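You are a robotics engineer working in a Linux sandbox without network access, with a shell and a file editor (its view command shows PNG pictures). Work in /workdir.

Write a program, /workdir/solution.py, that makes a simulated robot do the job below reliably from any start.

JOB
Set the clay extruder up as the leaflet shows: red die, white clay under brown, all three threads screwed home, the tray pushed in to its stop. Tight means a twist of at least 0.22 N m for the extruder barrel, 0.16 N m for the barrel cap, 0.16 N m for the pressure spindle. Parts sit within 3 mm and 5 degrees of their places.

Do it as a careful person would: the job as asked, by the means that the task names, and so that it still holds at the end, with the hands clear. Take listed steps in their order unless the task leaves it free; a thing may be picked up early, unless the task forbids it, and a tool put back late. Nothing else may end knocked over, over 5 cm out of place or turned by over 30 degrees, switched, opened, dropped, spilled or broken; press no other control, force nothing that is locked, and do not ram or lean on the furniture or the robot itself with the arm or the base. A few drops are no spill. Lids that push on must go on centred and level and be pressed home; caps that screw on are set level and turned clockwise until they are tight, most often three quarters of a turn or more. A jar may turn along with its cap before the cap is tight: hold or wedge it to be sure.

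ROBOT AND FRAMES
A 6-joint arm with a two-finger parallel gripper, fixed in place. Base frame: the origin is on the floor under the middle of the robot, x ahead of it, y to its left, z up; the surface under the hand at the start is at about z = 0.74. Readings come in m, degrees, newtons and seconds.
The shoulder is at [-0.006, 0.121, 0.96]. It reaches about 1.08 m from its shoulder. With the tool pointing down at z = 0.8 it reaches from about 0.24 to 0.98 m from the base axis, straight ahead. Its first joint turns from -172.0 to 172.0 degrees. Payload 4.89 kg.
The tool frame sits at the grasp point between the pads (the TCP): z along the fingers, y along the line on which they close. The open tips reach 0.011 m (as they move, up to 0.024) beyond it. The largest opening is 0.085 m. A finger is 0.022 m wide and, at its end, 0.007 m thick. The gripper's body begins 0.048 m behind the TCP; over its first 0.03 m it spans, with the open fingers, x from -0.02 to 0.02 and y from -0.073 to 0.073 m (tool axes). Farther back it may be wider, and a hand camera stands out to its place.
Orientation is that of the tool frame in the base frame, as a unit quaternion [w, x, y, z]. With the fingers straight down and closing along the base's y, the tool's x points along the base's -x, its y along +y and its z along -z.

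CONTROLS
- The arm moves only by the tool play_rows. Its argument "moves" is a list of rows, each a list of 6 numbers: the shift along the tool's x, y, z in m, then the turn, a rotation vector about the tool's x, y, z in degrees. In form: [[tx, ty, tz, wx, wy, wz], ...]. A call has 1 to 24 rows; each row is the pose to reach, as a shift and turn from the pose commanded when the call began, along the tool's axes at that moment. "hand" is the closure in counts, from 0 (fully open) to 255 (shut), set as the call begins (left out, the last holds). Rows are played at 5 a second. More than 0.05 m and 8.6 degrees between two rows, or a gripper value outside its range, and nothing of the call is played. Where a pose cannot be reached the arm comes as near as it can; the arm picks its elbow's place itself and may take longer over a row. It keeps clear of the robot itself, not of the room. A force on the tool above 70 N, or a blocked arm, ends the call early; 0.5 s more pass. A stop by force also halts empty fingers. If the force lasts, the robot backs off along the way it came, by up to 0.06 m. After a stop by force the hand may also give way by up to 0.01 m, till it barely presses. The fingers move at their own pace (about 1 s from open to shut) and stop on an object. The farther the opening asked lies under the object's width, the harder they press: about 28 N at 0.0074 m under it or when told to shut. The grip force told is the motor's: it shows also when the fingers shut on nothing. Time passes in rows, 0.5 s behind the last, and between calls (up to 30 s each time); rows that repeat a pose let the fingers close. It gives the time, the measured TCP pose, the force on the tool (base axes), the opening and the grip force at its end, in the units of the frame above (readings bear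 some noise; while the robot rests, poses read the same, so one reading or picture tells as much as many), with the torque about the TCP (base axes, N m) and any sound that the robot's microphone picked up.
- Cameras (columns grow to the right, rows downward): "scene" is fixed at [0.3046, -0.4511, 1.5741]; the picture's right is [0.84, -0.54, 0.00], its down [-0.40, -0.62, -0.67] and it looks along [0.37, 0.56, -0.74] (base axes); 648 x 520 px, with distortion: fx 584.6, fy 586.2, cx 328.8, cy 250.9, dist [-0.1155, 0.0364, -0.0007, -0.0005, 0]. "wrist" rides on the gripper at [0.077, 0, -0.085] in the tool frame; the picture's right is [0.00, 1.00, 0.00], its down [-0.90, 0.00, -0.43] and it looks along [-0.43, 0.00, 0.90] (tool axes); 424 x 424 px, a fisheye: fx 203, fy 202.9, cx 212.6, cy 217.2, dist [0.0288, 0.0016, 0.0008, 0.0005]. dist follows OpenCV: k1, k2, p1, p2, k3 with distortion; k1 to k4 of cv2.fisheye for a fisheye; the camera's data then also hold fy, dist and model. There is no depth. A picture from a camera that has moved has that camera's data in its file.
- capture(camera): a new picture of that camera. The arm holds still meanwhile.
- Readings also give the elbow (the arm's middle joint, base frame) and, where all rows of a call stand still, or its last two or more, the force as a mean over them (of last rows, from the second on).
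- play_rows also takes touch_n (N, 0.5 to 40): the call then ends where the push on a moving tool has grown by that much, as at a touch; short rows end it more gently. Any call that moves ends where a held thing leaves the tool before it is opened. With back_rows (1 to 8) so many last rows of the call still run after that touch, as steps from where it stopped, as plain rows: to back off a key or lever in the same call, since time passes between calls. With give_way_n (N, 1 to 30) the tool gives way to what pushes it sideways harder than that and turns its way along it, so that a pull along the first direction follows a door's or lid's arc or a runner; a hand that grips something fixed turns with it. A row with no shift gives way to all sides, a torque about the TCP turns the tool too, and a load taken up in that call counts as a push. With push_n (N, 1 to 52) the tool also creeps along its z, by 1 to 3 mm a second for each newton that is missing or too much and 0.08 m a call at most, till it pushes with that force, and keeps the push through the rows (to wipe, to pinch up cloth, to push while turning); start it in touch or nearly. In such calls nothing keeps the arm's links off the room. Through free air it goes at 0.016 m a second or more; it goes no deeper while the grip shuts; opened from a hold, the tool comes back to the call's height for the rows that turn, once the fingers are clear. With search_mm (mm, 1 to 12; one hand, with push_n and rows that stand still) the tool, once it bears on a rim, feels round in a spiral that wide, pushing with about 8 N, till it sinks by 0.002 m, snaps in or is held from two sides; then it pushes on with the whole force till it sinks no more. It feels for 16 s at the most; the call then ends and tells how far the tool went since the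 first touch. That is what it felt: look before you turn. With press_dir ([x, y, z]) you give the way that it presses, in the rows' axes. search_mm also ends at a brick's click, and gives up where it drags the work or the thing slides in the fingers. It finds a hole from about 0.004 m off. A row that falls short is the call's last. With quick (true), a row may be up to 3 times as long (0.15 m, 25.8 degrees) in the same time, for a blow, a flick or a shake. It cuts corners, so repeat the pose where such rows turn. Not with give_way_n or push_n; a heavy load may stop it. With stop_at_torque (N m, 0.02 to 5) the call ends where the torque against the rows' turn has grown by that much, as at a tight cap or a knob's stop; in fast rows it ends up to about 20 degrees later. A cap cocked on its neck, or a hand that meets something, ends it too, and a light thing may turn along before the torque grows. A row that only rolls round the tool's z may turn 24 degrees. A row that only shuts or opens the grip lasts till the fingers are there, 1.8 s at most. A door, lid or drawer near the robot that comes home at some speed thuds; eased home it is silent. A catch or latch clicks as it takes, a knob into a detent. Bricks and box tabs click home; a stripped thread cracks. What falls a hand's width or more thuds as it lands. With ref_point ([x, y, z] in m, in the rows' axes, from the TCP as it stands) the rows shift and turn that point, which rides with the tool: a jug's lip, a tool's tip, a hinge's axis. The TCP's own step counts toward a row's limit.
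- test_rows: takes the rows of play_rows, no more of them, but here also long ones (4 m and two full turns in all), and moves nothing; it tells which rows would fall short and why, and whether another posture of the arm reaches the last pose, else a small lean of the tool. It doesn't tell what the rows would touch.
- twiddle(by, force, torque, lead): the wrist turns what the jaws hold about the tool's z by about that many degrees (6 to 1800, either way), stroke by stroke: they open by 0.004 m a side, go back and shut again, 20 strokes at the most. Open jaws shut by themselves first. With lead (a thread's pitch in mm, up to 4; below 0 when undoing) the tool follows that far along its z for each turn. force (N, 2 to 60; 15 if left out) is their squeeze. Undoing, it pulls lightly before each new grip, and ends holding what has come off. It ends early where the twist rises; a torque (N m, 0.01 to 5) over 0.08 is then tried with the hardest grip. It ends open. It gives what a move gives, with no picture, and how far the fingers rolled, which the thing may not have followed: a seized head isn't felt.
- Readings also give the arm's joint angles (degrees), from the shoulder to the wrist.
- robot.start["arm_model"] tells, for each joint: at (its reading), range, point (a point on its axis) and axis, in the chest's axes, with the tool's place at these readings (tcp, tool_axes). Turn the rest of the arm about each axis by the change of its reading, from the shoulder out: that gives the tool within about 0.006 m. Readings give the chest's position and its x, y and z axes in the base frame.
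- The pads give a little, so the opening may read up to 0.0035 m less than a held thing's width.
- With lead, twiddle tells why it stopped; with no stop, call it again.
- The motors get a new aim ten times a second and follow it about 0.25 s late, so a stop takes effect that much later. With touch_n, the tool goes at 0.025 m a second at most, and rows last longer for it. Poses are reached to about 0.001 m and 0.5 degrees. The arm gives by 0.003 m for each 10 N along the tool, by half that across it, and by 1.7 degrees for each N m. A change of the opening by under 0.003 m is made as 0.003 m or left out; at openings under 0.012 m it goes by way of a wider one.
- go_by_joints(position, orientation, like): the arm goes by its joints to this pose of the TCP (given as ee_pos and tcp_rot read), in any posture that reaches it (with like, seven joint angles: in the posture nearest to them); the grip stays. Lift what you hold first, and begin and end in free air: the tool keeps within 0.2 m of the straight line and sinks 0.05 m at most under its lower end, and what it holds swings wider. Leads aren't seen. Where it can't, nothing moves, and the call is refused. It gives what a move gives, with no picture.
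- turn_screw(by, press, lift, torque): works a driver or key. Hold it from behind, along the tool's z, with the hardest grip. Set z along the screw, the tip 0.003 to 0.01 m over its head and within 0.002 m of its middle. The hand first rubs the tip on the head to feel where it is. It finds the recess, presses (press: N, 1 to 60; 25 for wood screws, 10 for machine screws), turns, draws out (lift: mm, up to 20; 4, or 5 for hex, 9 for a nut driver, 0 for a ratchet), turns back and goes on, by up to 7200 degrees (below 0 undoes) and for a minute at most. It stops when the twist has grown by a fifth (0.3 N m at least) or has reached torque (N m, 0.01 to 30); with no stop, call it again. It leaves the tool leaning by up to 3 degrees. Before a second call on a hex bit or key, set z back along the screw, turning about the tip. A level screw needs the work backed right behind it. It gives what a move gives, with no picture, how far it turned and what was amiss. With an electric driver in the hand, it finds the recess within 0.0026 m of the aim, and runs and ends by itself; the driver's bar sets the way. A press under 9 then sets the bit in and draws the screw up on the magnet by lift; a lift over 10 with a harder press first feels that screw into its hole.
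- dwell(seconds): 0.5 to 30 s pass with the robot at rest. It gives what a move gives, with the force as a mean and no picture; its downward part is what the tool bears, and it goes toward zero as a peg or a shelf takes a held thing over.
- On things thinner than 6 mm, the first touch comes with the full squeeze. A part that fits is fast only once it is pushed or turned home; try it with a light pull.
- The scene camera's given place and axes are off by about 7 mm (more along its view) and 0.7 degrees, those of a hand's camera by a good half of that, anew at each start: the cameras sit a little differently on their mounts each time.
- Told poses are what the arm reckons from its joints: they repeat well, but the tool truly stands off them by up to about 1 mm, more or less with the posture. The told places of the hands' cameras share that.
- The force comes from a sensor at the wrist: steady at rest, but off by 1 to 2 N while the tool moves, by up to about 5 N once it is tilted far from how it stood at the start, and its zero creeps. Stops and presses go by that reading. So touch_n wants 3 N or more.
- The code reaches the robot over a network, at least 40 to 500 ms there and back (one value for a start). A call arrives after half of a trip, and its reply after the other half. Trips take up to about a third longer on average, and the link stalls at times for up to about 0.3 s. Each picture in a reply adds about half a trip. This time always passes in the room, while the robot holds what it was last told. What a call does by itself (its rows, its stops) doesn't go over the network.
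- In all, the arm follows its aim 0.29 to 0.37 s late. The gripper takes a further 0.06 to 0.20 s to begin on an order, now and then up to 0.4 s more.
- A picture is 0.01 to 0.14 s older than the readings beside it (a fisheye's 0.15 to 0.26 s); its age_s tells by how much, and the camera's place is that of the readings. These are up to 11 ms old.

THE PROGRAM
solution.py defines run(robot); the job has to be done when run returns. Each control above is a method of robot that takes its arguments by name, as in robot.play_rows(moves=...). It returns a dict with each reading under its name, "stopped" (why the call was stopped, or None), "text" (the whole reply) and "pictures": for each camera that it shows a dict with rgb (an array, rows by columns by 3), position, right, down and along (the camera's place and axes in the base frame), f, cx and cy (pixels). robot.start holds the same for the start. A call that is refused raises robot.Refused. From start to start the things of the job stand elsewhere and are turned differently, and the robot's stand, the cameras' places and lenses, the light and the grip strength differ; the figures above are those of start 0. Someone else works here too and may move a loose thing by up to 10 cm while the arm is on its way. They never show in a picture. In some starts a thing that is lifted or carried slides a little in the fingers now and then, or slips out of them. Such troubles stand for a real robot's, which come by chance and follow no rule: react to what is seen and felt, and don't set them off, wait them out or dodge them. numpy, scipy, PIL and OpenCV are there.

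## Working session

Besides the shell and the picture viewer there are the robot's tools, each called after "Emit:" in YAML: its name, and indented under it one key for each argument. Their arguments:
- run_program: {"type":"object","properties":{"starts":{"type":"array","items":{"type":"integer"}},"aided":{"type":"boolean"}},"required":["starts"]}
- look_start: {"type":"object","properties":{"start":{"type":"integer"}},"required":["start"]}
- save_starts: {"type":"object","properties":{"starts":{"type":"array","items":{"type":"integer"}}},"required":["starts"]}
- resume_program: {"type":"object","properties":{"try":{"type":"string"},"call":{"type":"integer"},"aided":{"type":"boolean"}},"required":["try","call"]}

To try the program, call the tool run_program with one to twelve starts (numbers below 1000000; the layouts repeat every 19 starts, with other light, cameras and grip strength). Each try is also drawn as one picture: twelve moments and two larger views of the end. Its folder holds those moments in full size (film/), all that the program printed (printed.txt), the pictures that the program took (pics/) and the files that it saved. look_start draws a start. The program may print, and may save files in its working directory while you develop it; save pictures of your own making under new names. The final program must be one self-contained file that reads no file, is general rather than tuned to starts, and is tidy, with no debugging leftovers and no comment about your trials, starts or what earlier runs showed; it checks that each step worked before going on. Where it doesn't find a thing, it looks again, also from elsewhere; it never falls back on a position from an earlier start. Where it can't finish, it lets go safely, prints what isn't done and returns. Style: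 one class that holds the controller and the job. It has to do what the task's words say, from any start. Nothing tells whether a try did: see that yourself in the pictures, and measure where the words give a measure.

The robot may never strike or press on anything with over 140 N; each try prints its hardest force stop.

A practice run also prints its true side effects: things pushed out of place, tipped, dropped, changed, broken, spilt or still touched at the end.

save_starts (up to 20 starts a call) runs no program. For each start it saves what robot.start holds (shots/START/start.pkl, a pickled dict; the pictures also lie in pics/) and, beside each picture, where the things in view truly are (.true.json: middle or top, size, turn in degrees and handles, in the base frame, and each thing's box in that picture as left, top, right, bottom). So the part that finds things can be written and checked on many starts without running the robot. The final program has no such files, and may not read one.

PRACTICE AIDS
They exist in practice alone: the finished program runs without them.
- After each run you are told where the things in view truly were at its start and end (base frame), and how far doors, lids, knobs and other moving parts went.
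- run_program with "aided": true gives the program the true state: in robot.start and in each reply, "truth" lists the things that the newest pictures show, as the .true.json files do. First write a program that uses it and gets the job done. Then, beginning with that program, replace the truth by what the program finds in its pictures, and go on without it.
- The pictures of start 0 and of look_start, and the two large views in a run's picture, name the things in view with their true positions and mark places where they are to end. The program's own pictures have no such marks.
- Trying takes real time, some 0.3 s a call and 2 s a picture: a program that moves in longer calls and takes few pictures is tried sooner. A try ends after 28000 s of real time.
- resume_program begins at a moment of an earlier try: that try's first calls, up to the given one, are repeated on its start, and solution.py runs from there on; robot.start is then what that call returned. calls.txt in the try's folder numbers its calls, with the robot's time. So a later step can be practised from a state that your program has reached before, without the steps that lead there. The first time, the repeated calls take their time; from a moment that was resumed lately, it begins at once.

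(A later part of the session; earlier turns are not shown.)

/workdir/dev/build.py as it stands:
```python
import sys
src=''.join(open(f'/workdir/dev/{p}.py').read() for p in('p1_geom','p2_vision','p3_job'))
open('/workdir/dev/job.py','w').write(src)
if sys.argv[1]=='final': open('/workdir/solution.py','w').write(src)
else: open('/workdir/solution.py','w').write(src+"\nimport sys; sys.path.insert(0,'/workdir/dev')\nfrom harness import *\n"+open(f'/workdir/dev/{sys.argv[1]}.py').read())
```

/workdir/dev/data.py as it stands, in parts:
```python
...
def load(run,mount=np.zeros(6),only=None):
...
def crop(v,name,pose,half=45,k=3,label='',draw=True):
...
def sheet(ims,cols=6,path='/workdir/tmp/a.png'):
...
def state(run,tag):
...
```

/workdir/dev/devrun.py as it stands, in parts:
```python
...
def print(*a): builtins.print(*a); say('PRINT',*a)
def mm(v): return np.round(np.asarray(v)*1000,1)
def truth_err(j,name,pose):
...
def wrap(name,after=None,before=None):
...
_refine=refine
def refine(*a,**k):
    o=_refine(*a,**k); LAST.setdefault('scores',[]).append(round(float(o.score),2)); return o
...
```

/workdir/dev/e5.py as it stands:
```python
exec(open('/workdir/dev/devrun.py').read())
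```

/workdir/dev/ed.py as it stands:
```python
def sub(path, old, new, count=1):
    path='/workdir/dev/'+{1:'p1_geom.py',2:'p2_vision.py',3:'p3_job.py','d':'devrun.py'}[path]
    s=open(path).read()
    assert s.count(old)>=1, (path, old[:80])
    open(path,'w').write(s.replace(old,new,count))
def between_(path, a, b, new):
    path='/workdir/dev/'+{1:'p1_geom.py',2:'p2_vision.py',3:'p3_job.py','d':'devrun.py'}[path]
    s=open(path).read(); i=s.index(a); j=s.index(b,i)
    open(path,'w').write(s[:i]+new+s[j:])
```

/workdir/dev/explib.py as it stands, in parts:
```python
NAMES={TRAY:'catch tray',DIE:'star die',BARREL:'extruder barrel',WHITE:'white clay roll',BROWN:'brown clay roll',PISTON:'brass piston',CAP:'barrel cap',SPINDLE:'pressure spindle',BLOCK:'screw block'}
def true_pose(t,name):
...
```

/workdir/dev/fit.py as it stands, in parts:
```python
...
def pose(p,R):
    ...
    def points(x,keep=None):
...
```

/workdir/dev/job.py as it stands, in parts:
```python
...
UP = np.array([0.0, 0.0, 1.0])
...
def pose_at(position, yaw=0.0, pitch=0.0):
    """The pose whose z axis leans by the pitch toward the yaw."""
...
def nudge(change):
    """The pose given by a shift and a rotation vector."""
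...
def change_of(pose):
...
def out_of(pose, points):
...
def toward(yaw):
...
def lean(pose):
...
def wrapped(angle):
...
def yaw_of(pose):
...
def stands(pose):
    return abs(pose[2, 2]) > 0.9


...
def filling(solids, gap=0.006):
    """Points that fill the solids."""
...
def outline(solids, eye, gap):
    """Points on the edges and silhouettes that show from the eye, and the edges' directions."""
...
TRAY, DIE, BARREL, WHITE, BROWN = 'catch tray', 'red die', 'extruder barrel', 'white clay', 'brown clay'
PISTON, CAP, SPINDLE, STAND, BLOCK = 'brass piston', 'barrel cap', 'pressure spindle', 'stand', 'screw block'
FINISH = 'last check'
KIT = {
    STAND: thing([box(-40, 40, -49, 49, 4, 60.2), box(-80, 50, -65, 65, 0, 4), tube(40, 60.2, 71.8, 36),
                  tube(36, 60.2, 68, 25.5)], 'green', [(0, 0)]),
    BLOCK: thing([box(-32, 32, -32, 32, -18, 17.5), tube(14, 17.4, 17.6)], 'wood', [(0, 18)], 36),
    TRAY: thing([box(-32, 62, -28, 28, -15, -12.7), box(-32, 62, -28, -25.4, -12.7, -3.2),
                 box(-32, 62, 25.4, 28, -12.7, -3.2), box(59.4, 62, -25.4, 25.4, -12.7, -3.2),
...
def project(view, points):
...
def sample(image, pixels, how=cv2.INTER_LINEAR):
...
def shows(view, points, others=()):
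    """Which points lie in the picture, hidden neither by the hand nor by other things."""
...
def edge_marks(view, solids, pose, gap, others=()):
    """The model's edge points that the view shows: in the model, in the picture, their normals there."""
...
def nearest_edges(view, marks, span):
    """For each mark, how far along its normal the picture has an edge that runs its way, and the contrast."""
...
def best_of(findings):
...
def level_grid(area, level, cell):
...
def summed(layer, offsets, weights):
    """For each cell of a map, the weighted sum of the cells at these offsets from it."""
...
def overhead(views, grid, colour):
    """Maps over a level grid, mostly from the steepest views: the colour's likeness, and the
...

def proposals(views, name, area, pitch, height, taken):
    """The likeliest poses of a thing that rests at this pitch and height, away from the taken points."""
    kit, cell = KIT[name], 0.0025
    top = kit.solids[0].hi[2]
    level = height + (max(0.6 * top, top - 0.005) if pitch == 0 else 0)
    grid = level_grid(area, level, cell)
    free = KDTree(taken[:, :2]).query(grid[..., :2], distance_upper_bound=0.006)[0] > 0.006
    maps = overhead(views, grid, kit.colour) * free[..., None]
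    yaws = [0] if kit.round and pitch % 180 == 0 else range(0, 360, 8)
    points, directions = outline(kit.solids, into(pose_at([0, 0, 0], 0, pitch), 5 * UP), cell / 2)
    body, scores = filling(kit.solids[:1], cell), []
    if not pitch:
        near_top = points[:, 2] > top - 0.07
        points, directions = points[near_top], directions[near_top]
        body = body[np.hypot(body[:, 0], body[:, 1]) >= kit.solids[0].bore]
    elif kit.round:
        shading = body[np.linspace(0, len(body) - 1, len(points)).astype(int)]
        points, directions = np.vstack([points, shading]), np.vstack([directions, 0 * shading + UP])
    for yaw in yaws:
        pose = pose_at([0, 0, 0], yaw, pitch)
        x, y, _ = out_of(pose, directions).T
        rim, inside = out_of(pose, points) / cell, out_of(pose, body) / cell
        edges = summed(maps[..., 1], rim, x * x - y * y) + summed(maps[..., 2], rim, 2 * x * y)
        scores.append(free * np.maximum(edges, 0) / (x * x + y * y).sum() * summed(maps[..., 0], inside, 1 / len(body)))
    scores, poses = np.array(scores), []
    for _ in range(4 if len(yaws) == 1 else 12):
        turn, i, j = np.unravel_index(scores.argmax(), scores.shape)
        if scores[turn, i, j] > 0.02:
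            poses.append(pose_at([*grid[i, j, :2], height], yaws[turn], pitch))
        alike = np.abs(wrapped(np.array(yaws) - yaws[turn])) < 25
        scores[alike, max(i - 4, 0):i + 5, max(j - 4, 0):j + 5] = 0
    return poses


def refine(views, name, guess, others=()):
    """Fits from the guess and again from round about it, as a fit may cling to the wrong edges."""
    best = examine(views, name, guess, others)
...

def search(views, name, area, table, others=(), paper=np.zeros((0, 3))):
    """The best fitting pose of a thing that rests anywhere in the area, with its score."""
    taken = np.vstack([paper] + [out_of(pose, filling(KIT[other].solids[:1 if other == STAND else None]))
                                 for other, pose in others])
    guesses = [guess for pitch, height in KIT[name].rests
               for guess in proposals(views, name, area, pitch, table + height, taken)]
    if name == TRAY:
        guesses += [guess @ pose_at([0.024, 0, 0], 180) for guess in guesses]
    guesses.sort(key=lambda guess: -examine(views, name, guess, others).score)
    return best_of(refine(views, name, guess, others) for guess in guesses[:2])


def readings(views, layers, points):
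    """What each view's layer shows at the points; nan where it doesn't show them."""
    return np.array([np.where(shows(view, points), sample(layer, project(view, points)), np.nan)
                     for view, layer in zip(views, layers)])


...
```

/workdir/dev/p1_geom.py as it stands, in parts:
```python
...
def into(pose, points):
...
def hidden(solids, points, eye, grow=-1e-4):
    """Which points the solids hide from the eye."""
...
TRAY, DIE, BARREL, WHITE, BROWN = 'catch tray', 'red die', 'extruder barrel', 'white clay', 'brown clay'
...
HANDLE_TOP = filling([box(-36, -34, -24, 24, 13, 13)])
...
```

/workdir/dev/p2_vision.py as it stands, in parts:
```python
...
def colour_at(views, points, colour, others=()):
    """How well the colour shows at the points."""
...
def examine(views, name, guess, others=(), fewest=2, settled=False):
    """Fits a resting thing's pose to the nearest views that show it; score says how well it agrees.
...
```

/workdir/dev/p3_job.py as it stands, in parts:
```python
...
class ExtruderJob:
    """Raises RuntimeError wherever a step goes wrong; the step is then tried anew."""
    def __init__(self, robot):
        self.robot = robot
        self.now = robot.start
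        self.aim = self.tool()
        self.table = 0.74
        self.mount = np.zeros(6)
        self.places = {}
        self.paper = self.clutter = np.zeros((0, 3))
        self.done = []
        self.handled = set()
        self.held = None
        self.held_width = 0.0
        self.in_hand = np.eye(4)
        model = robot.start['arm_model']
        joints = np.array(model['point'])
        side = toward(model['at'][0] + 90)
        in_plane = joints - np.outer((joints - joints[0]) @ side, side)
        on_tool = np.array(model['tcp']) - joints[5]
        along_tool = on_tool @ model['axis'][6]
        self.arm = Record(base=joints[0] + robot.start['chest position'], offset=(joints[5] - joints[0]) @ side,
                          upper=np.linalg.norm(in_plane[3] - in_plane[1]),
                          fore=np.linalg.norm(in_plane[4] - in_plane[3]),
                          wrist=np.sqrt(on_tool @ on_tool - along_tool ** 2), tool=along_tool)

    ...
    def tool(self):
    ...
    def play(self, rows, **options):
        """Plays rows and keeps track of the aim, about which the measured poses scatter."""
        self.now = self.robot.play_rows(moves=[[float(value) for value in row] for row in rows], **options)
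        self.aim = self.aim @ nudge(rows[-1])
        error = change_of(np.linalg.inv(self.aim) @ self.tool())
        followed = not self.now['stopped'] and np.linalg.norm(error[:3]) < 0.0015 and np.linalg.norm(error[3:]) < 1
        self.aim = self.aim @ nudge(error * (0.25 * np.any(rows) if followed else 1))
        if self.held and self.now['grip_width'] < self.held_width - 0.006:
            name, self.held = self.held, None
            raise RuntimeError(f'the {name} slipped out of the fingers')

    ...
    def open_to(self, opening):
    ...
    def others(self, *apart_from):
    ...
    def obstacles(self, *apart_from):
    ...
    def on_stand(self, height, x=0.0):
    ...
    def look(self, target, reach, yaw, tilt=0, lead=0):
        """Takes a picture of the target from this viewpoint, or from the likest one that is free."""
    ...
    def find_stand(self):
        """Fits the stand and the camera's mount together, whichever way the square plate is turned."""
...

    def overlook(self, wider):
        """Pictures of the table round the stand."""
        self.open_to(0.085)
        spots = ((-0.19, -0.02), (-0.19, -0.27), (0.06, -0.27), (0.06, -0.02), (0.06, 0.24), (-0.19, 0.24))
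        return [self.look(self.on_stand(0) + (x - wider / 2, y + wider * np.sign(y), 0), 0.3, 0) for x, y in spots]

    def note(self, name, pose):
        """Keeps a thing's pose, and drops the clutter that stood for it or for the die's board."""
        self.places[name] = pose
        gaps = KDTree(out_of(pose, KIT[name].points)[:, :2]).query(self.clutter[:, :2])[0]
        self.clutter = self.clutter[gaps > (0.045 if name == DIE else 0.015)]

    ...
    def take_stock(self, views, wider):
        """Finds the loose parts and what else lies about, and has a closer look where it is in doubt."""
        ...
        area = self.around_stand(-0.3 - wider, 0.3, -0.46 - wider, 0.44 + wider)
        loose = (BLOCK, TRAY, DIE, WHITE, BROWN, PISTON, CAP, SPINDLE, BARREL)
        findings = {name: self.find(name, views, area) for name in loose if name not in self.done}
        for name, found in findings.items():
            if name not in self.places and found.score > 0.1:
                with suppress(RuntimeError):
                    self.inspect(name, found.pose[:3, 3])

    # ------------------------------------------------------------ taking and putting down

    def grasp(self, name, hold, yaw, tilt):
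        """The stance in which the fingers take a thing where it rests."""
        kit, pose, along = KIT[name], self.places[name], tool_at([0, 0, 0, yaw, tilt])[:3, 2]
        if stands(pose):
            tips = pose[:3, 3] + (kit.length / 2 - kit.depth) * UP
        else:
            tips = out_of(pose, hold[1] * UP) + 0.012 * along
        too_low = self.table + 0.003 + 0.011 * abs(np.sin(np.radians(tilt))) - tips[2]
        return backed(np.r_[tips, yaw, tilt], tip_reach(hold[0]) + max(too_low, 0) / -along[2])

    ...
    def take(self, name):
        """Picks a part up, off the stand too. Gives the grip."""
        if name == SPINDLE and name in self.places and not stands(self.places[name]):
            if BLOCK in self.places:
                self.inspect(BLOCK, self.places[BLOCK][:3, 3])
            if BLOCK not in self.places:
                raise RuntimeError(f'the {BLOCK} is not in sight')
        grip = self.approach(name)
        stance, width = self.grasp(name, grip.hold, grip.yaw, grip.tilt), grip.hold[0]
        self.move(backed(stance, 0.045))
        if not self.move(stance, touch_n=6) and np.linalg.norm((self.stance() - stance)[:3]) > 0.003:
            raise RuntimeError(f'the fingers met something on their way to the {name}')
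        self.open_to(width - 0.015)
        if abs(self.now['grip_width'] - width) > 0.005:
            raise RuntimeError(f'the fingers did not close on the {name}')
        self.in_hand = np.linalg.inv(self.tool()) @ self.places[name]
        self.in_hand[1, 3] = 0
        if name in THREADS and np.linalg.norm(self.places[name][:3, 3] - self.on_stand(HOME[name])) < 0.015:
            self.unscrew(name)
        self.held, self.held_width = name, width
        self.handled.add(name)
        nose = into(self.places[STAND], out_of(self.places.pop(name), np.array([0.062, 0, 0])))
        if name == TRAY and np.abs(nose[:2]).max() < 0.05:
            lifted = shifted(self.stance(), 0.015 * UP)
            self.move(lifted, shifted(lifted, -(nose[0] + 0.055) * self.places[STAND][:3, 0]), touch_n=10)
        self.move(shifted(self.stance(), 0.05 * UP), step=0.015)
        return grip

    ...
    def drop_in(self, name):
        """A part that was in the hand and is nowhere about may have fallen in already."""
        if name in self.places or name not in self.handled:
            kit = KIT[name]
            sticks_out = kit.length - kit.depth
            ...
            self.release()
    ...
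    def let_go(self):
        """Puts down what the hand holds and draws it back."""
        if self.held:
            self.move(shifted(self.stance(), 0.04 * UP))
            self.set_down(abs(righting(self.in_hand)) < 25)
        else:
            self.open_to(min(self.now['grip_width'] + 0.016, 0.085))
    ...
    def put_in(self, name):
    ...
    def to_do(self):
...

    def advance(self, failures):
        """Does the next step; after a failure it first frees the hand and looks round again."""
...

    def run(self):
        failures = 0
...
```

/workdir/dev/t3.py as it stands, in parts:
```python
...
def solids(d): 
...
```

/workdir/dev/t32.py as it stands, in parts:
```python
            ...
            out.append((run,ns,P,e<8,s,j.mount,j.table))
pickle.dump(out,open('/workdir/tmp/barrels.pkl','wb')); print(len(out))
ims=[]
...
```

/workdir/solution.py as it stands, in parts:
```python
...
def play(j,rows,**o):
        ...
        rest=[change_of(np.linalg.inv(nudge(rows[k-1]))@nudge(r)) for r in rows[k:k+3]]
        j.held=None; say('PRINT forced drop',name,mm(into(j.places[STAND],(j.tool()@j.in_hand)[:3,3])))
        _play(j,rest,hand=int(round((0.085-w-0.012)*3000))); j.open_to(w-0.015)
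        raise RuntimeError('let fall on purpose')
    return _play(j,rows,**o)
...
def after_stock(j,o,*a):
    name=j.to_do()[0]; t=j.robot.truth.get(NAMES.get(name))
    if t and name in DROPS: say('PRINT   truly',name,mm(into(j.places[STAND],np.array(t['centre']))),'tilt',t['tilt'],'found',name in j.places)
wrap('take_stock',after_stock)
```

```bash
cd /workdir; export OMP_NUM_THREADS=1; cat > dev/t33.py <<'E'
from data import *
out=pickle.load(open('/workdir/tmp/barrels.pkl','rb'))
kit=KIT[BARREL]; middle=(kit.solids[0].lo+kit.solids[0].hi)/2; body=filling(kit.solids[:1],0.004)-middle
R={}
for run,ns,P,ok,s,mount,_ in out:
    V,T=load(run,mount,ns)
    V=sorted((v for v in V if shows(v,P[None,:3,3])[0]),key=lambda v:np.linalg.norm(v.pose[:3,3]-P[:3,3]))[:4]
    pts=out_of(P,middle+0.8*body); f=[]
    for v in V:
        ok_=shows(v,pts); px=project(v,pts[ok_])
        b=sample(cv2.blur(v.tint[...,0],(3,3)),px); A=np.c_[px,np.ones(len(px))]
        res=b-A@np.linalg.lstsq(A,b,rcond=None)[0]
        m=edge_marks(v,kit.solids,P,0.002); off,c=nearest_edges(v,m,1.5)
        f.append((np.median(np.abs(res)),res.std(),*[m.weights@((np.abs(off)<1)&(c>t))/m.weights.sum() for t in(.06,.12,.2)]))
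    R.setdefault((ok,bool(stands(P)),len(ns)),[]).append(np.mean(f,0))
for i,n in enumerate('mad std s06 s12 s20'.split()):
  for k in sorted(R): print(n,k,len(R[k]),np.percentile(np.array(R[k])[:,i],[0,10,50,90,100]))
E
python3 dev/t33.py
```

```text
mad (False, False, 2) 14 [0.013 0.02  0.032 0.048 0.056]
mad (False, False, 6) 2 [0.033 0.036 0.046 0.057 0.059]
mad (True, False, 2) 47 [0.047 0.096 0.129 0.209 0.353]
mad (True, False, 6) 28 [0.064 0.068 0.086 0.172 0.219]
mad (True, True, 2) 34 [0.283 0.353 0.41  0.488 0.51 ]
mad (True, True, 6) 3 [0.096 0.104 0.137 0.164 0.17 ]
std (False, False, 2) 14 [0.019 0.032 0.043 0.11  0.141]
std (False, False, 6) 2 [0.07  0.076 0.1   0.125 0.131]
std (True, False, 2) 47 [0.072 0.139 0.191 0.282 0.36 ]
std (True, False, 6) 28 [0.126 0.137 0.176 0.238 0.263]
std (True, True, 2) 34 [0.409 0.485 0.534 0.626 0.633]
std (True, True, 6) 3 [0.221 0.227 0.252 0.297 0.308]
s06 (False, False, 2) 14 [0.244 0.301 0.333 0.394 0.403]
s06 (False, False, 6) 2 [0.199 0.209 0.251 0.292 0.303]
s06 (True, False, 2) 47 [0.466 0.526 0.639 0.712 0.805]
s06 (True, False, 6) 28 [0.52  0.567 0.663 0.738 0.752]
s06 (True, True, 2) 34 [0.417 0.495 0.615 0.687 0.73 ]
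s06 (True, True, 6) 3 [0.606 0.607 0.611 0.62  0.622]
s12 (False, False, 2) 14 [0.098 0.15  0.245 0.3   0.335]
s12 (False, False, 6) 2 [0.106 0.118 0.167 0.216 0.228]
s12 (True, False, 2) 47 [0.397 0.433 0.529 0.612 0.716]
s12 (True, False, 6) 28 [0.432 0.496 0.585 0.684 0.695]
s12 (True, True, 2) 34 [0.364 0.422 0.565 0.615 0.674]
s12 (True, True, 6) 3 [0.548 0.55  0.557 0.572 0.575]
s20 (False, False, 2) 14 [0.039 0.108 0.23  0.293 0.33 ]
s20 (False, False, 6) 2 [0.096 0.103 0.129 0.154 0.161]
s20 (True, False, 2) 47 [0.209 0.284 0.38  0.473 0.587]
s20 (True, False, 6) 28 [0.275 0.372 0.45  0.629 0.65 ]
s20 (True, True, 2) 34 [0.274 0.325 0.478 0.548 0.583]
s20 (True, True, 6) 3 [0.38  0.39  0.432 0.436 0.436]
```

```bash
cd /workdir/dev; export OMP_NUM_THREADS=1; cp p1_geom.py /workdir/tmp/p1_v2.py; cp p2_vision.py /workdir/tmp/p2_v2.py; cp p3_job.py /workdir/tmp/p3_v2.py; python3 - <<'E'
from ed import *
between_(2,"def colour_match(","def examine(",'''def sheen(views, points):
    """How far the brightness at the points departs from an even slope, as it does on curved metal."""
    departures = [0]
    for view in views:
        pixels = project(view, points[shows(view, points)])
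        bright, slope = sample(cv2.blur(view.tint[..., 0], (3, 3)), pixels), np.c_[pixels, np.ones(len(pixels))]
        departures += list(bright - slope @ np.linalg.lstsq(slope, bright, rcond=None)[0])
    return np.median(np.abs(departures))


def colour_match(views, name, pose, others=()):
    """How well the thing's colour shows on its main body, and not round about it."""
    kit, middle = KIT[name], (KIT[name].solids[0].lo + KIT[name].solids[0].hi) / 2
    body = filling(kit.solids[:1], 0.004) - middle
    inside = out_of(pose, middle + 0.8 * body)
    match = colour_at(views, inside, kit.colour, others)
    if kit.colour == 'metal':
        return match * min(sheen(views, inside) / 0.06, 1) ** 2
    if name == TRAY:
        match *= 0.4 + 0.6 * colour_at(views, out_of(pose, HANDLE_TOP), kit.colour, others)
    around = []
    for view in views:
        eye, near = into(pose, view.pose[:3, 3]), middle + 1.6 * body
        beside = near[~hidden(kit.solids, 2 * near - eye, eye, 0.002)]
        around.append(colour_at([view], out_of(pose, beside), kit.colour, others))
    return match * (1 - np.mean(around))


''')
E
python3 build.py e6; cd ..; cat > dev/t33.py <<'E'
from data import *
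out=pickle.load(open('/workdir/tmp/barrels.pkl','rb'))
R={}
for run,ns,P,ok,s,mount,_ in out:
    V,T=load(run,mount,ns)
    R.setdefault((ok,bool(stands(P)),len(ns)),[]).append(examine(V,BARREL,P).score)
for k in sorted(R): print(k,len(R[k]),np.sort(R[k])[[0,1,-2,-1]],np.median(R[k]))
E
python3 dev/t33.py
```

```text
(False, False, 2) 14 [0.028 0.075 0.284 0.303] 0.13282700906572598
(False, False, 6) 2 [0.052 0.334 0.052 0.334] 0.19270063763115708
(True, False, 2) 47 [0.    0.    0.741 0.767] 0.6258597795965728
(True, False, 6) 28 [0.392 0.507 0.713 0.722] 0.6340669183204444
(True, True, 2) 34 [0.255 0.321 0.435 0.443] 0.37864863660390047
(True, True, 6) 3 [0.495 0.569 0.569 0.595] 0.5693736706543572
```

```bash
cd /workdir/dev; export OMP_NUM_THREADS=1; python3 - <<'E'
from ed import *
sub(1,"return abs(pose[2, 2]) > 0.9\n","return abs(pose[2, 2]) > 0.99\n")
between_(2,"def proposals(","def refine(",'''def proposals(views, name, area, pitch, height, taken):
    """The likeliest poses of a thing that rests at this pitch and height, away from the taken points."""
    kit, cell = KIT[name], 0.0025
    top = kit.solids[0].hi[2]
    level = height + (max(0.6 * top, top - 0.005) if pitch == 0 else 0)
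    grid = level_grid(area, level, cell)
    free = KDTree(taken[taken[:, 2] > height - 0.02, :2]).query(grid[..., :2], distance_upper_bound=0.006)[0] > 0.006
    maps = overhead(views, grid, kit.colour) * free[..., None]
    yaws = [0] if kit.round and pitch == 0 else range(0, 360, 8)
    points, directions = outline(kit.solids, into(pose_at([0, 0, 0], 0, pitch), 5 * UP), cell / 2)
    body, scores = filling(kit.solids[:1], cell), []
    if not pitch:
        near_top = points[:, 2] > top - 0.07
        points, directions = points[near_top], directions[near_top]
        body = body[np.hypot(body[:, 0], body[:, 1]) >= kit.solids[0].bore]
    elif kit.round and pitch > 70:
        shading = body[np.linspace(0, len(body) - 1, len(points)).astype(int)]
        points, directions = np.vstack([points, shading]), np.vstack([directions, 0 * shading + UP])
    for yaw in yaws:
        pose = pose_at([0, 0, 0], yaw, pitch)
        x, y, _ = out_of(pose, directions).T
        rim, inside = out_of(pose, points) / cell, out_of(pose, body) / cell
        edges = summed(maps[..., 1], rim, x * x - y * y) + summed(maps[..., 2], rim, 2 * x * y)
        colour = summed(maps[..., 0], inside, 1 / len(body))
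        scores.append(free * colour * np.maximum(edges, 0) / (x * x + y * y).sum())
    scores, found = np.array(scores), []
    for _ in range(4 if len(yaws) == 1 else 12):
        turn, i, j = np.unravel_index(scores.argmax(), scores.shape)
        if scores[turn, i, j] > 0.02:
            found.append(Record(pose=pose_at([*grid[i, j, :2], height], yaws[turn], pitch), score=scores[turn, i, j]))
        alike = np.abs(wrapped(np.array(yaws) - yaws[turn])) < 25
        scores[alike, max(i - 4, 0):i + 5, max(j - 4, 0):j + 5] = 0
    return found


''')
between_(2,"def search(","def readings(",'''def search(views, name, area, table, others=(), paper=np.zeros((0, 3)), rests=None):
    """The best fitting pose of a thing that rests anywhere in the area, with its score."""
    taken = np.vstack([paper] + [out_of(pose, filling(KIT[other].solids[:1 if other == STAND else None]))
                                 for other, pose in others])
    proposed = [each for pitch, height in rests or KIT[name].rests
                for each in proposals(views, name, area, pitch, table + height, taken)]
    guesses = [each.pose for each in sorted(proposed, key=lambda each: -each.score)[:100]]
    if name == TRAY:
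        guesses += [guess @ pose_at([0.024, 0, 0], 180) for guess in guesses]
    guesses.sort(key=lambda guess: -examine(views, name, guess, others).score)
    return best_of(refine(views, name, guess, others) for guess in guesses[:2])


''')
sub(3,"self.handled = set()","self.last_held = {}")
sub(3,'''        if self.held and self.now['grip_width'] < self.held_width - 0.006:
''','''        if self.held:
            self.last_held[self.held] = self.aim[:3, 3]
        if self.held and self.now['grip_width'] < self.held_width - 0.006:
''')
sub(3,"        self.handled.add(name)\n","")
sub(3,"name not in self.handled:","name not in self.last_held:")
between_(3,"    def overlook(self, wider):","    def note(self",'''    def overlook(self, wider):
        """Pictures of the table round the stand."""
        self.open_to(0.085)
        spots = np.array([(-0.19, -0.02), (-0.19, -0.27), (0.06, -0.27), (0.06, -0.02), (0.06, 0.24), (-0.19, 0.24)])
        spots = self.on_stand(0)[:2] + spots * (1, 1 + 4 * wider) - (wider, 0)
        return [self.look(np.array([max(x, 0.3), y, self.table]), 0.3 + wider / 4, 0) for x, y in spots]

''')
sub(3,'''    # ------------------------------------------------------------ taking and putting down
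''','''    def seek_fallen(self, name):
        """Looks round the place where a part left the hand: it may lie askew, or on something."""
        spot = np.r_[self.last_held[name][:2], self.table + 0.06]
        views = [self.look(spot + 0.06 * toward(yaw), 0.22, 0, lead=10) for yaw in (0, 90, 180, 270)]
        rests = list(product((0, 30, 60, 90), np.arange(0.015, 0.2, 0.015)))
        found = search(views, name, spot[:2, None] + (-0.12, 0.12), self.table, self.others(name), self.paper, rests)
        if found.score > 0.33:
            self.note(name, found.pose)

    # ------------------------------------------------------------ taking and putting down
''')
sub(3,'''        if stands(pose):
            tips = pose[:3, 3] + (kit.length / 2 - kit.depth) * UP
''','''        if abs(pose[2, 2]) > 0.7:
            tips = out_of(pose, (kit.length / 2 - kit.depth) * np.sign(pose[2, 2]) * UP)
''')
between_(3,"    def advance(self, failures):","    def run(self):",'''    def look_again(self, name, failures):
        """Finds the parts anew, farther out with each failure."""
        wider = 0.06 * ((failures - 1) % 3)
        self.take_stock(self.overlook(wider), wider)
        if failures > 1 and name in self.last_held and name not in self.places:
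            self.seek_fallen(name)

    def advance(self, failures):
        """Does the next step; after a failure it first frees the hand and looks round again."""
        name = self.to_do()[0]
        if failures:
            self.let_go()
        if name == STAND:
            return self.find_stand()
        if failures and name != FINISH:
            self.look_again(name, failures)
        self.put_in(name)
        self.done.append(name)

''')
E
cat > e6.py <<'E'
# stress test: parts are let fall at random moments of their carry, when they are over something
exec(open('/workdir/dev/devrun.py').read())
import random
_play=ExtruderJob.play
DROPS={}
CFG=eval(open('/workdir/dev/stress.txt').read())
def play(j,rows,**o):
    name=j.held
    if name and DROPS.get(name,0)<CFG['each'] and np.any(rows) and len(rows)>2 and not o:
        tree=KDTree(j.obstacles(name)[:,:2]); w=j.held_width
        for k in range(1,len(rows)):
            P=j.aim@nudge(rows[min(k+CFG['lag'],len(rows)-1)])@j.in_hand
            pts=out_of(P,KIT[name].points)
            over=tree.query(pts[:,:2])[0].min()<0.005 and np.linalg.norm(np.array(rows[k])[:2]-np.array(rows[k-1])[:2])>0.005
            if random.random()<CFG['rate'].get(name,0)*(1 if over else CFG['bare']):
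                DROPS[name]=DROPS.get(name,0)+1
                _play(j,rows[:k])
                rest=[change_of(np.linalg.inv(nudge(rows[k-1]))@nudge(r)) for r in rows[k:k+3]]
                j.held=None; say('PRINT forced drop',name,mm(into(j.places[STAND],(j.tool()@j.in_hand)[:3,3])))
                _play(j,rest,hand=int(round((0.085-w-0.012)*3000))); j.open_to(w-0.015); j.last_held[name]=j.aim[:3,3]
                raise RuntimeError('let fall on purpose')
    return _play(j,rows,**o)
ExtruderJob.play=play
def after_stock(j,o,*a):
    name=j.to_do()[0]; t=j.robot.truth.get(NAMES.get(name))
    if t and name in DROPS: say('PRINT   truly',name,mm(into(j.places[STAND],np.array(t['centre']))),'tilt',t['tilt'],'found',name in j.places,truth_err(j,name,j.places[name]) if name in j.places else '')
wrap('look_again',after_stock)
_to_do=ExtruderJob.to_do
ExtruderJob.to_do=lambda j: [] if CFG.get('until') in j.done else _to_do(j)
E
echo "dict(each=2,lag=1,bare=0,until=DIE,rate={TRAY:.3,DIE:.3})" > stress.txt
python3 build.py e6; cd ..
cat > dev/t34.py <<'E'
from data import *
j=state('024_start43','reddie')
V,T=load('024_start43',j.mount); print([v.n for v in V])
P=true_pose(T['star die'],DIE); print(into(j.places[STAND],P[:3,3])*1000,T['star die'])
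V=V[-6:]
rests = list(product((0, 30, 60, 90), np.arange(0.015, 0.2, 0.015)))
t=time.time(); o=search(V,DIE,P[:2,3:]+(-0.12,0.12),j.table,j.others(DIE),j.paper,rests); print(time.time()-t,o.score,(o.pose[:3,3]-P[:3,3])*1000,yaw_of(o.pose),lean(o.pose))
sheet([crop(v,DIE,o.pose,30,4,str(v.n)) for v in V],3)
E
python3 dev/t34.py
```

```text
[3, 5, 7, 9, 11, 13, 15, 17, 19, 21, 24, 26, 28, 30, 32, 34, 37, 39, 56, 58, 70, 72, 74, 76, 78, 80, 82, 84, 89, 91, 93, 95, 97, 99, 101, 103, 108, 110, 112, 114, 116, 118, 120, 122, 127, 129, 131, 133, 135, 137, 139, 141, 146, 148, 150, 152, 154, 156, 158, 160]
[-24.692  10.369  73.055] {'name': 'star die', 'centre': [0.591, -0.064, 0.813], 'size': [0.034, 0.034, 0.009], 'yaw': -107.0, 'tilt': 34, 'foot_top_z': [0.798, 0.829]}
7.668133735656738 0.24417080665744437 [-0.096  0.171 12.754] -44.72177117067738 33.70689599934115
```

View /workdir/tmp/a.png

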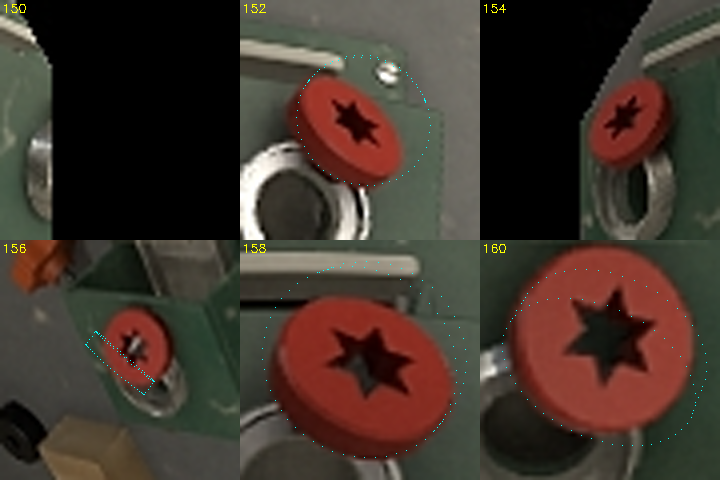

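```bash
cd /workdir/dev; export OMP_NUM_THREADS=1; python3 - <<'E'
from ed import *
sub(2,"KDTree(taken[taken[:, 2] > height - 0.02, :2])","KDTree(taken[:, :2])")
between_(2,"def search(","    guesses = [each.pose",'''def search(views, name, area, table, others=(), paper=np.zeros((0, 3)), askew=False):
    """The best fitting pose of a thing that rests in the area, on the table or else anyhow, with its score."""
    rests = product((0, 30, 60, 90), np.arange(0.015, 0.2, 0.015)) if askew else KIT[name].rests
    taken = np.vstack([paper] + [out_of(pose, filling(KIT[other].solids[:1 if other == STAND else None]))
                                 for other, pose in others if not askew])
    proposed = [each for pitch, height in rests for each in proposals(views, name, area, pitch, table + height, taken)]
''')
sub(3,'''        rests = list(product((0, 30, 60, 90), np.arange(0.015, 0.2, 0.015)))
        found = search(views, name, spot[:2, None] + (-0.12, 0.12), self.table, self.others(name), self.paper, rests)
''','''        found = search(views, name, spot[:2, None] + (-0.12, 0.12), self.table, self.others(name), self.paper, True)
''')
E
python3 build.py e6; cd ..; sed -i 's/j.paper,rests)/j.paper,True)/' dev/t34.py; python3 dev/t34.py | tail -1;  sed -i 's/V=V\[-6:\]/V=V[20:26]/' dev/t34.py; python3 dev/t34.py | tail -1
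```

```text
7.123870372772217 0.800088555190873 [0.654 0.956 0.186] -211.60996319451948 34.50556531502951
9.034925937652588 0.801854294116613 [ 0.549  0.935 -0.22 ] -208.21977329210944 33.43889602243032
```

Emit:
run_program:
  starts: [48,49,50,51,52,54,55,56]
  aided: true

```text
start 48: the program ran to its end; ended at 495 s after 224 calls; force stops 0; side effects: none; picture: runs/025_start48/film.png
truly, at the start (base frame, m): star die middle [0.809, 0.201, 0.762], turned -88.0 degrees; white clay roll middle [0.788, 0.126, 0.754], turned 71.0 degrees; brown clay roll middle [0.818, -0.081, 0.754], turned -169.0 degrees; brass piston middle [0.931, -0.036, 0.748], turned -18.0 degrees; catch tray middle [0.589, 0.318, 0.755], turned 134.0 degrees; extruder barrel middle [0.912, 0.328, 0.762], turned 42.0 degrees; barrel cap middle [0.581, -0.089, 0.75], turned -5.0 degrees; pressure spindle middle [0.879, 0.062, 0.761], turned 147.0 degrees
truly, at the end (base frame, m): star die middle [0.713, 0.166, 0.752], turned -85.0 degrees; white clay roll middle [0.788, 0.126, 0.754], turned 71.0 degrees; brown clay roll middle [0.818, -0.081, 0.754], turned -169.0 degrees; brass piston middle [0.931, -0.036, 0.748], turned -18.0 degrees; catch tray middle [0.754, 0.025, 0.76], turned -90.0 degrees; extruder barrel middle [0.912, 0.328, 0.762], turned 42.0 degrees; barrel cap middle [0.581, -0.089, 0.75], turned -5.0 degrees; pressure spindle middle [0.879, 0.062, 0.761], turned 147.0 degrees; square die middle [0.745, 0.199, 0.762], turned -88.0 degrees; die board middle [0.809, 0.201, 0.749], turned -88.0 degrees; coil die middle [0.873, 0.204, 0.762], turned -88.0 degrees; roof beam middle [0.732, 0.427, 0.759], turned 0.0 degrees; roof beam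 middle [0.732, 0.465, 0.759], turned 0.0 degrees; ribbed drying board middle [0.732, 0.465, 0.747], turned -90.0 degrees; flat roof middle [0.855, 0.465, 0.75], turned -90.0 degrees; roof beam middle [0.732, 0.503, 0.759], turned 0.0 degrees
Trouble with the catch tray: let fall on purpose
Trouble with the red die: let fall on purpose
Trouble with the red die: let fall on purpose
Trouble with the red die: the fingers met something on their way to the red die
Trouble with the red die: the fingers met something on their way to the red die
Trouble with the red die: the fingers met something on their way to the red die
Trouble with the red die: the fingers met something on their way to the red die
Not done: red die, extruder barrel, white clay, brown clay, brass piston, barrel cap, pressure spindle, last check

start 49: the program ran to its end; ended at 346 s after 154 calls; force stops 0; side effects: none; picture: runs/025_start49/film.png
truly, at the start (base frame, m): star die middle [0.757, 0.166, 0.762], turned -87.0 degrees; white clay roll middle [0.863, 0.064, 0.754], turned -171.0 degrees; brown clay roll middle [0.849, -0.28, 0.754], turned 93.0 degrees; brass piston middle [0.863, 0.243, 0.748], turned 91.0 degrees; catch tray middle [0.592, 0.164, 0.755], turned 158.0 degrees; extruder barrel middle [0.636, 0.293, 0.762], turned -108.0 degrees; barrel cap middle [0.646, -0.287, 0.75], turned -41.0 degrees; pressure spindle middle [0.744, -0.137, 0.761], turned 4.0 degrees; square die middle [0.693, 0.162, 0.762], turned -87.0 degrees; roof beam middle [0.682, 0.427, 0.759], turned 0.0 degrees; die board middle [0.757, 0.166, 0.749], turned -87.0 degrees
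truly, at the end (base frame, m): star die middle [0.715, 0.025, 0.813], turned 175.0 degrees; white clay roll middle [0.863, 0.064, 0.754], turned -171.0 degrees; brown clay roll middle [0.849, -0.28, 0.754], turned 93.0 degrees; brass piston middle [0.863, 0.243, 0.748], turned 91.0 degrees; catch tray middle [0.704, 0.025, 0.76], turned -90.0 degrees; extruder barrel middle [0.636, 0.293, 0.762], turned -108.0 degrees; barrel cap middle [0.646, -0.287, 0.75], turned -41.0 degrees; pressure spindle middle [0.744, -0.137, 0.761], turned 4.0 degrees; square die middle [0.693, 0.162, 0.762], turned -87.0 degrees; die board middle [0.757, 0.166, 0.749], turned -87.0 degrees; coil die middle [0.821, 0.169, 0.762], turned -87.0 degrees; screw block middle [0.86, -0.145, 0.758], turned -90.0 degrees; extruder leaflet middle [1.034, 0.025, 0.873], turned -90.0 degrees; roof beam middle [0.682, 0.427, 0.759], turned 0.0 degrees
Trouble with the red die: let fall on purpose
Trouble with the red die: the red die is not in sight
Trouble with the red die: let fall on purpose
The extruder is set up.

start 50: the program ran to its end; ended at 414 s after 179 calls; force stops 0; side effects: none; picture: runs/025_start50/film.png
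truly, at the start (base frame, m): star die middle [0.763, 0.152, 0.762], turned -118.0 degrees; white clay roll middle [0.516, -0.038, 0.754], turned -140.0 degrees; brown clay roll middle [0.677, -0.109, 0.754], turned 89.0 degrees; brass piston middle [0.872, 0.013, 0.748], turned 175.0 degrees; catch tray middle [0.546, 0.343, 0.755], turned 105.0 degrees; extruder barrel middle [0.802, 0.328, 0.762], turned -138.0 degrees; barrel cap middle [0.765, -0.117, 0.75], turned -2.0 degrees; pressure spindle middle [0.76, -0.295, 0.761], turned 25.0 degrees
truly, at the end (base frame, m): star die middle [0.715, 0.025, 0.813], turned -111.0 degrees; white clay roll middle [0.516, -0.038, 0.754], turned -140.0 degrees; brown clay roll middle [0.677, -0.109, 0.754], turned 89.0 degrees; brass piston middle [0.872, 0.013, 0.748], turned 175.0 degrees; catch tray middle [0.704, 0.025, 0.76], turned -90.0 degrees; extruder barrel middle [0.802, 0.328, 0.762], turned -138.0 degrees; barrel cap middle [0.765, -0.117, 0.75], turned -2.0 degrees; pressure spindle middle [0.76, -0.295, 0.761], turned 25.0 degrees; coil die middle [0.82, 0.122, 0.762], turned -118.0 degrees; die board middle [0.763, 0.152, 0.749], turned -118.0 degrees; square die middle [0.707, 0.182, 0.762], turned -118.0 degrees; screw block middle [0.86, -0.145, 0.758], turned -90.0 degrees; extruder leaflet middle [1.028, 0.08, 0.873], turned -87.0 degrees
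Trouble with the catch tray: let fall on purpose
Trouble with the catch tray: let fall on purpose
Trouble with the red die: let fall on purpose
Trouble with the red die: let fall on purpose
The extruder is set up.

start 51: the program ran to its end; ended at 748 s after 327 calls; force stops 0; side effects: none; picture: runs/025_start51/film.png
truly, at the start (base frame, m): star die middle [0.693, 0.204, 0.762], turned -118.0 degrees; white clay roll middle [0.635, -0.145, 0.754], turned -99.0 degrees; brown clay roll middle [0.527, -0.05, 0.754], turned -121.0 degrees; brass piston middle [0.848, 0.107, 0.748], turned -110.0 degrees; catch tray middle [0.864, 0.389, 0.755], turned -14.0 degrees; extruder barrel middle [0.705, 0.347, 0.762], turned -147.0 degrees; barrel cap middle [0.814, 0.017, 0.75], turned 119.0 degrees; pressure spindle middle [0.592, -0.024, 0.761], turned -14.0 degrees; square die middle [0.636, 0.234, 0.762], turned -118.0 degrees; coil die middle [0.75, 0.174, 0.762], turned -118.0 degrees; die board middle [0.693, 0.204, 0.749], turned -118.0 degrees; screw block middle [0.81, -0.095, 0.758], turned -90.0 degrees
truly, at the end (base frame, m): star die middle [0.731, 0.246, 0.744], turned -113.0 degrees; white clay roll middle [0.635, -0.145, 0.754], turned -99.0 degrees; brown clay roll middle [0.527, -0.05, 0.754], turned -121.0 degrees; brass piston middle [0.848, 0.107, 0.748], turned -110.0 degrees; catch tray middle [0.654, 0.076, 0.76], turned -90.0 degrees; extruder barrel middle [0.681, 0.379, 0.762], turned 131.0 degrees; barrel cap middle [0.814, 0.017, 0.75], turned 119.0 degrees; pressure spindle middle [0.592, -0.024, 0.761], turned -14.0 degrees; coil die middle [0.75, 0.182, 0.762], turned -118.0 degrees; die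 board middle [0.692, 0.213, 0.749], turned -117.0 degrees; square die middle [0.651, 0.286, 0.744], turned -133.0 degrees; roof beam middle [0.632, 0.477, 0.759], turned 0.0 degrees; flat roof middle [0.755, 0.515, 0.75], turned -90.0 degrees; roof beam middle [0.632, 0.515, 0.759], turned 0.0 degrees; ribbed drying board middle [0.632, 0.515, 0.747], turned -90.0 degrees; clay cactus middle [0.835, 0.52, 0.774], turned -90.0 degrees
Trouble with the catch tray: let fall on purpose
Trouble with the catch tray: the catch tray is not in sight
Trouble with the catch tray: let fall on purpose
Trouble with the catch tray: no room to take the catch tray
Trouble with the catch tray: the fingers met something on their way to the catch tray
Trouble with the red die: the fingers met something on their way to the red die
Trouble with the red die: the fingers met something on their way to the red die
Trouble with the red die: the fingers met something on their way to the red die
Trouble with the red die: the fingers met something on their way to the red die
Trouble with the red die: the fingers met something on their way to the red die
Trouble with the red die: the fingers met something on their way to the red die
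Not done: red die, extruder barrel, white clay, brown clay, brass piston, barrel cap, pressure spindle, last check

start 52: the program ran to its end; ended at 399 s after 130 calls; force stops 0; side effects: none; picture: runs/025_start52/film.png
truly, at the start (base frame, m): star die middle [0.568, 0.054, 0.762], turned -76.0 degrees; white clay roll middle [0.591, -0.25, 0.754], turned -12.0 degrees; brown clay roll middle [0.413, -0.142, 0.754], turned -66.0 degrees; brass piston middle [0.588, -0.2, 0.748], turned 81.0 degrees; catch tray middle [0.434, 0.159, 0.755], turned -94.0 degrees; extruder barrel middle [0.662, 0.17, 0.762], turned -171.0 degrees; barrel cap middle [0.68, -0.069, 0.75], turned 102.0 degrees; pressure spindle middle [0.485, -0.354, 0.761], turned 56.0 degrees; coil die middle [0.63, 0.07, 0.762], turned -76.0 degrees; square die middle [0.506, 0.038, 0.762], turned -76.0 degrees; die board middle [0.568, 0.054, 0.749], turned -76.0 degrees; roof beam middle [0.532, 0.327, 0.759], turned 0.0 degrees; roof beam middle [0.532, 0.365, 0.759], turned 0.0 degrees; ribbed drying board middle [0.532, 0.365, 0.747], turned -90.0 degrees; flat roof middle [0.655, 0.365, 0.75], turned -90.0 degrees; roof beam middle [0.532, 0.403, 0.759], turned 0.0 degrees
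truly, at the end (base frame, m): star die middle [0.565, -0.075, 0.813], turned -75.0 degrees; white clay roll middle [0.591, -0.25, 0.754], turned -12.0 degrees; brown clay roll middle [0.413, -0.142, 0.754], turned -66.0 degrees; brass piston middle [0.588, -0.2, 0.748], turned 81.0 degrees; catch tray middle [0.554, -0.075, 0.76], turned -90.0 degrees; extruder barrel middle [0.662, 0.17, 0.762], turned -171.0 degrees; barrel cap middle [0.68, -0.069, 0.75], turned 102.0 degrees; pressure spindle middle [0.485, -0.354, 0.761], turned 56.0 degrees; square die middle [0.506, 0.038, 0.762], turned -76.0 degrees; die board middle [0.568, 0.054, 0.749], turned -76.0 degrees; coil die middle [0.63, 0.07, 0.762], turned -76.0 degrees; screw block middle [0.71, -0.245, 0.758], turned -90.0 degrees; extruder leaflet middle [0.89, -0.078, 0.873], turned -89.0 degrees; roof beam middle [0.532, 0.327, 0.759], turned 0.0 degrees
Trouble with the stand: the stand is not in sight
Trouble with the stand: the stand is not in sight
Trouble with the catch tray: let fall on purpose
The extruder is set up.

start 54: the program ran to its end; ended at 747 s after 284 calls; force stops 0; side effects: none; picture: runs/025_start54/film.png
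truly, at the start (base frame, m): star die middle [0.71, 0.14, 0.762], turned -90.0 degrees; white clay roll middle [0.651, -0.156, 0.754], turned -64.0 degrees; brown clay roll middle [0.602, -0.154, 0.754], turned 6.0 degrees; brass piston middle [0.538, 0.063, 0.748], turned 6.0 degrees; catch tray middle [0.777, 0.034, 0.755], turned 134.0 degrees; extruder barrel middle [0.652, 0.228, 0.762], turned 89.0 degrees; barrel cap middle [0.809, -0.353, 0.75], turned -134.0 degrees; pressure spindle middle [0.631, 0.058, 0.757], turned 149.0 degrees; square die middle [0.646, 0.14, 0.762], turned -90.0 degrees; screw block middle [0.81, -0.195, 0.758], turned -90.0 degrees
truly, at the end (base frame, m): star die middle [0.668, 0.098, 0.757], turned 176.0 degrees; white clay roll middle [0.651, -0.156, 0.754], turned -64.0 degrees; brown clay roll middle [0.602, -0.154, 0.754], turned 6.0 degrees; brass piston middle [0.538, 0.063, 0.748], turned 6.0 degrees; catch tray middle [0.654, -0.025, 0.76], turned -90.0 degrees; extruder barrel middle [0.693, 0.231, 0.762], turned 8.0 degrees; pressure spindle middle [0.634, 0.059, 0.757], turned 168.0 degrees; square die middle [0.646, 0.14, 0.762], turned -90.0 degrees; die board middle [0.71, 0.14, 0.749], turned -90.0 degrees; coil die middle [0.774, 0.14, 0.762], turned -90.0 degrees; extruder leaflet middle [0.978, 0.029, 0.873], turned -94.0 degrees; roof beam middle [0.632, 0.377, 0.759], turned 0.0 degrees; roof beam middle [0.632, 0.415, 0.759], turned 0.0 degrees; ribbed drying board middle [0.632, 0.415, 0.747], turned -90.0 degrees; flat roof middle [0.755, 0.415, 0.75], turned -90.0 degrees; roof beam middle [0.632, 0.453, 0.759], turned 0.0 degrees
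Trouble with the catch tray: let fall on purpose
Trouble with the catch tray: let fall on purpose
Trouble with the catch tray: no room to take the catch tray
Trouble with the catch tray: no room to take the catch tray
Trouble with the red die: let fall on purpose
Trouble with the red die: the red die is not in sight
Trouble with the red die: no room to take the red die
Trouble with the red die: no room to take the red die
Trouble with the red die: no room to take the red die
Trouble with the red die: no room to take the red die
Not done: red die, extruder barrel, white clay, brown clay, brass piston, barrel cap, pressure spindle, last check

start 55: the program ran to its end; ended at 308 s after 123 calls; force stops 0; side effects: none; picture: runs/025_start55/film.png
truly, at the start (base frame, m): star die middle [0.674, 0.14, 0.762], turned -88.0 degrees; white clay roll middle [0.757, -0.263, 0.754], turned -163.0 degrees; brown clay roll middle [0.536, 0.15, 0.754], turned -47.0 degrees; brass piston middle [0.64, -0.189, 0.748], turned 128.0 degrees; catch tray middle [0.639, 0.23, 0.755], turned -87.0 degrees; extruder barrel middle [0.76, -0.006, 0.762], turned -97.0 degrees; barrel cap middle [0.37, -0.108, 0.75], turned 42.0 degrees; pressure spindle middle [0.642, -0.279, 0.761], turned 39.0 degrees; square die middle [0.61, 0.138, 0.762], turned -88.0 degrees; screw block middle [0.76, -0.195, 0.758], turned -90.0 degrees; die board middle [0.674, 0.14, 0.749], turned -88.0 degrees; coil die middle [0.738, 0.142, 0.762], turned -88.0 degrees
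truly, at the end (base frame, m): star die middle [0.674, 0.14, 0.762], turned -88.0 degrees; white clay roll middle [0.757, -0.263, 0.754], turned -163.0 degrees; brown clay roll middle [0.536, 0.15, 0.754], turned -47.0 degrees; brass piston middle [0.64, -0.189, 0.748], turned 128.0 degrees; catch tray middle [0.556, 0.194, 0.76], turned -95.0 degrees; extruder barrel middle [0.76, -0.006, 0.762], turned -97.0 degrees; barrel cap middle [0.37, -0.108, 0.75], turned 42.0 degrees; pressure spindle middle [0.642, -0.279, 0.761], turned 39.0 degrees; roof beam middle [0.582, 0.377, 0.759], turned 0.0 degrees; roof beam middle [0.582, 0.415, 0.759], turned 0.0 degrees; square die middle [0.61, 0.138, 0.762], turned -88.0 degrees; ribbed drying board middle [0.582, 0.415, 0.747], turned -90.0 degrees; roof beam middle [0.582, 0.453, 0.759], turned 0.0 degrees; die board middle [0.674, 0.14, 0.749], turned -88.0 degrees; flat roof middle [0.705, 0.415, 0.75], turned -90.0 degrees; coil die middle [0.738, 0.142, 0.762], turned -88.0 degrees
Trouble with the catch tray: let fall on purpose
Trouble with the catch tray: no room to take the catch tray
Trouble with the catch tray: no room to take the catch tray
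Trouble with the catch tray: no room to take the catch tray
Trouble with the catch tray: no room to take the catch tray
Trouble with the catch tray: no room to take the catch tray
Not done: catch tray, red die, extruder barrel, white clay, brown clay, brass piston, barrel cap, pressure spindle, last check

start 56: the program ran to its end; ended at 414 s after 180 calls; force stops 0; side effects: none; picture: runs/025_start56/film.png
truly, at the start (base frame, m): star die middle [0.729, 0.104, 0.762], turned -74.0 degrees; white clay roll middle [0.866, 0.056, 0.754], turned -87.0 degrees; brown clay roll middle [0.677, -0.359, 0.754], turned 64.0 degrees; brass piston middle [0.612, -0.125, 0.748], turned -156.0 degrees; catch tray middle [0.663, 0.273, 0.755], turned 70.0 degrees; extruder barrel middle [0.852, 0.261, 0.762], turned 18.0 degrees; barrel cap middle [0.768, -0.333, 0.75], turned 17.0 degrees; pressure spindle middle [0.752, -0.179, 0.761], turned 77.0 degrees
truly, at the end (base frame, m): star die middle [0.715, -0.025, 0.813], turned -100.0 degrees; white clay roll middle [0.866, 0.056, 0.754], turned -87.0 degrees; brown clay roll middle [0.677, -0.359, 0.754], turned 64.0 degrees; brass piston middle [0.612, -0.125, 0.748], turned -156.0 degrees; catch tray middle [0.704, -0.025, 0.76], turned -90.0 degrees; extruder barrel middle [0.852, 0.261, 0.762], turned 18.0 degrees; barrel cap middle [0.768, -0.333, 0.75], turned 17.0 degrees; pressure spindle middle [0.752, -0.179, 0.761], turned 77.0 degrees; square die middle [0.668, 0.087, 0.762], turned -74.0 degrees; die board middle [0.729, 0.104, 0.749], turned -74.0 degrees; coil die middle [0.79, 0.122, 0.762], turned -74.0 degrees; screw block middle [0.86, -0.195, 0.758], turned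 -90.0 degrees; extruder leaflet middle [1.026, -0.051, 0.873], turned -92.0 degrees; roof beam middle [0.682, 0.377, 0.759], turned 0.0 degrees
Trouble with the catch tray: let fall on purpose
Trouble with the catch tray: let fall on purpose
Trouble with the red die: let fall on purpose
Trouble with the red die: let fall on purpose
The extruder is set up.
```

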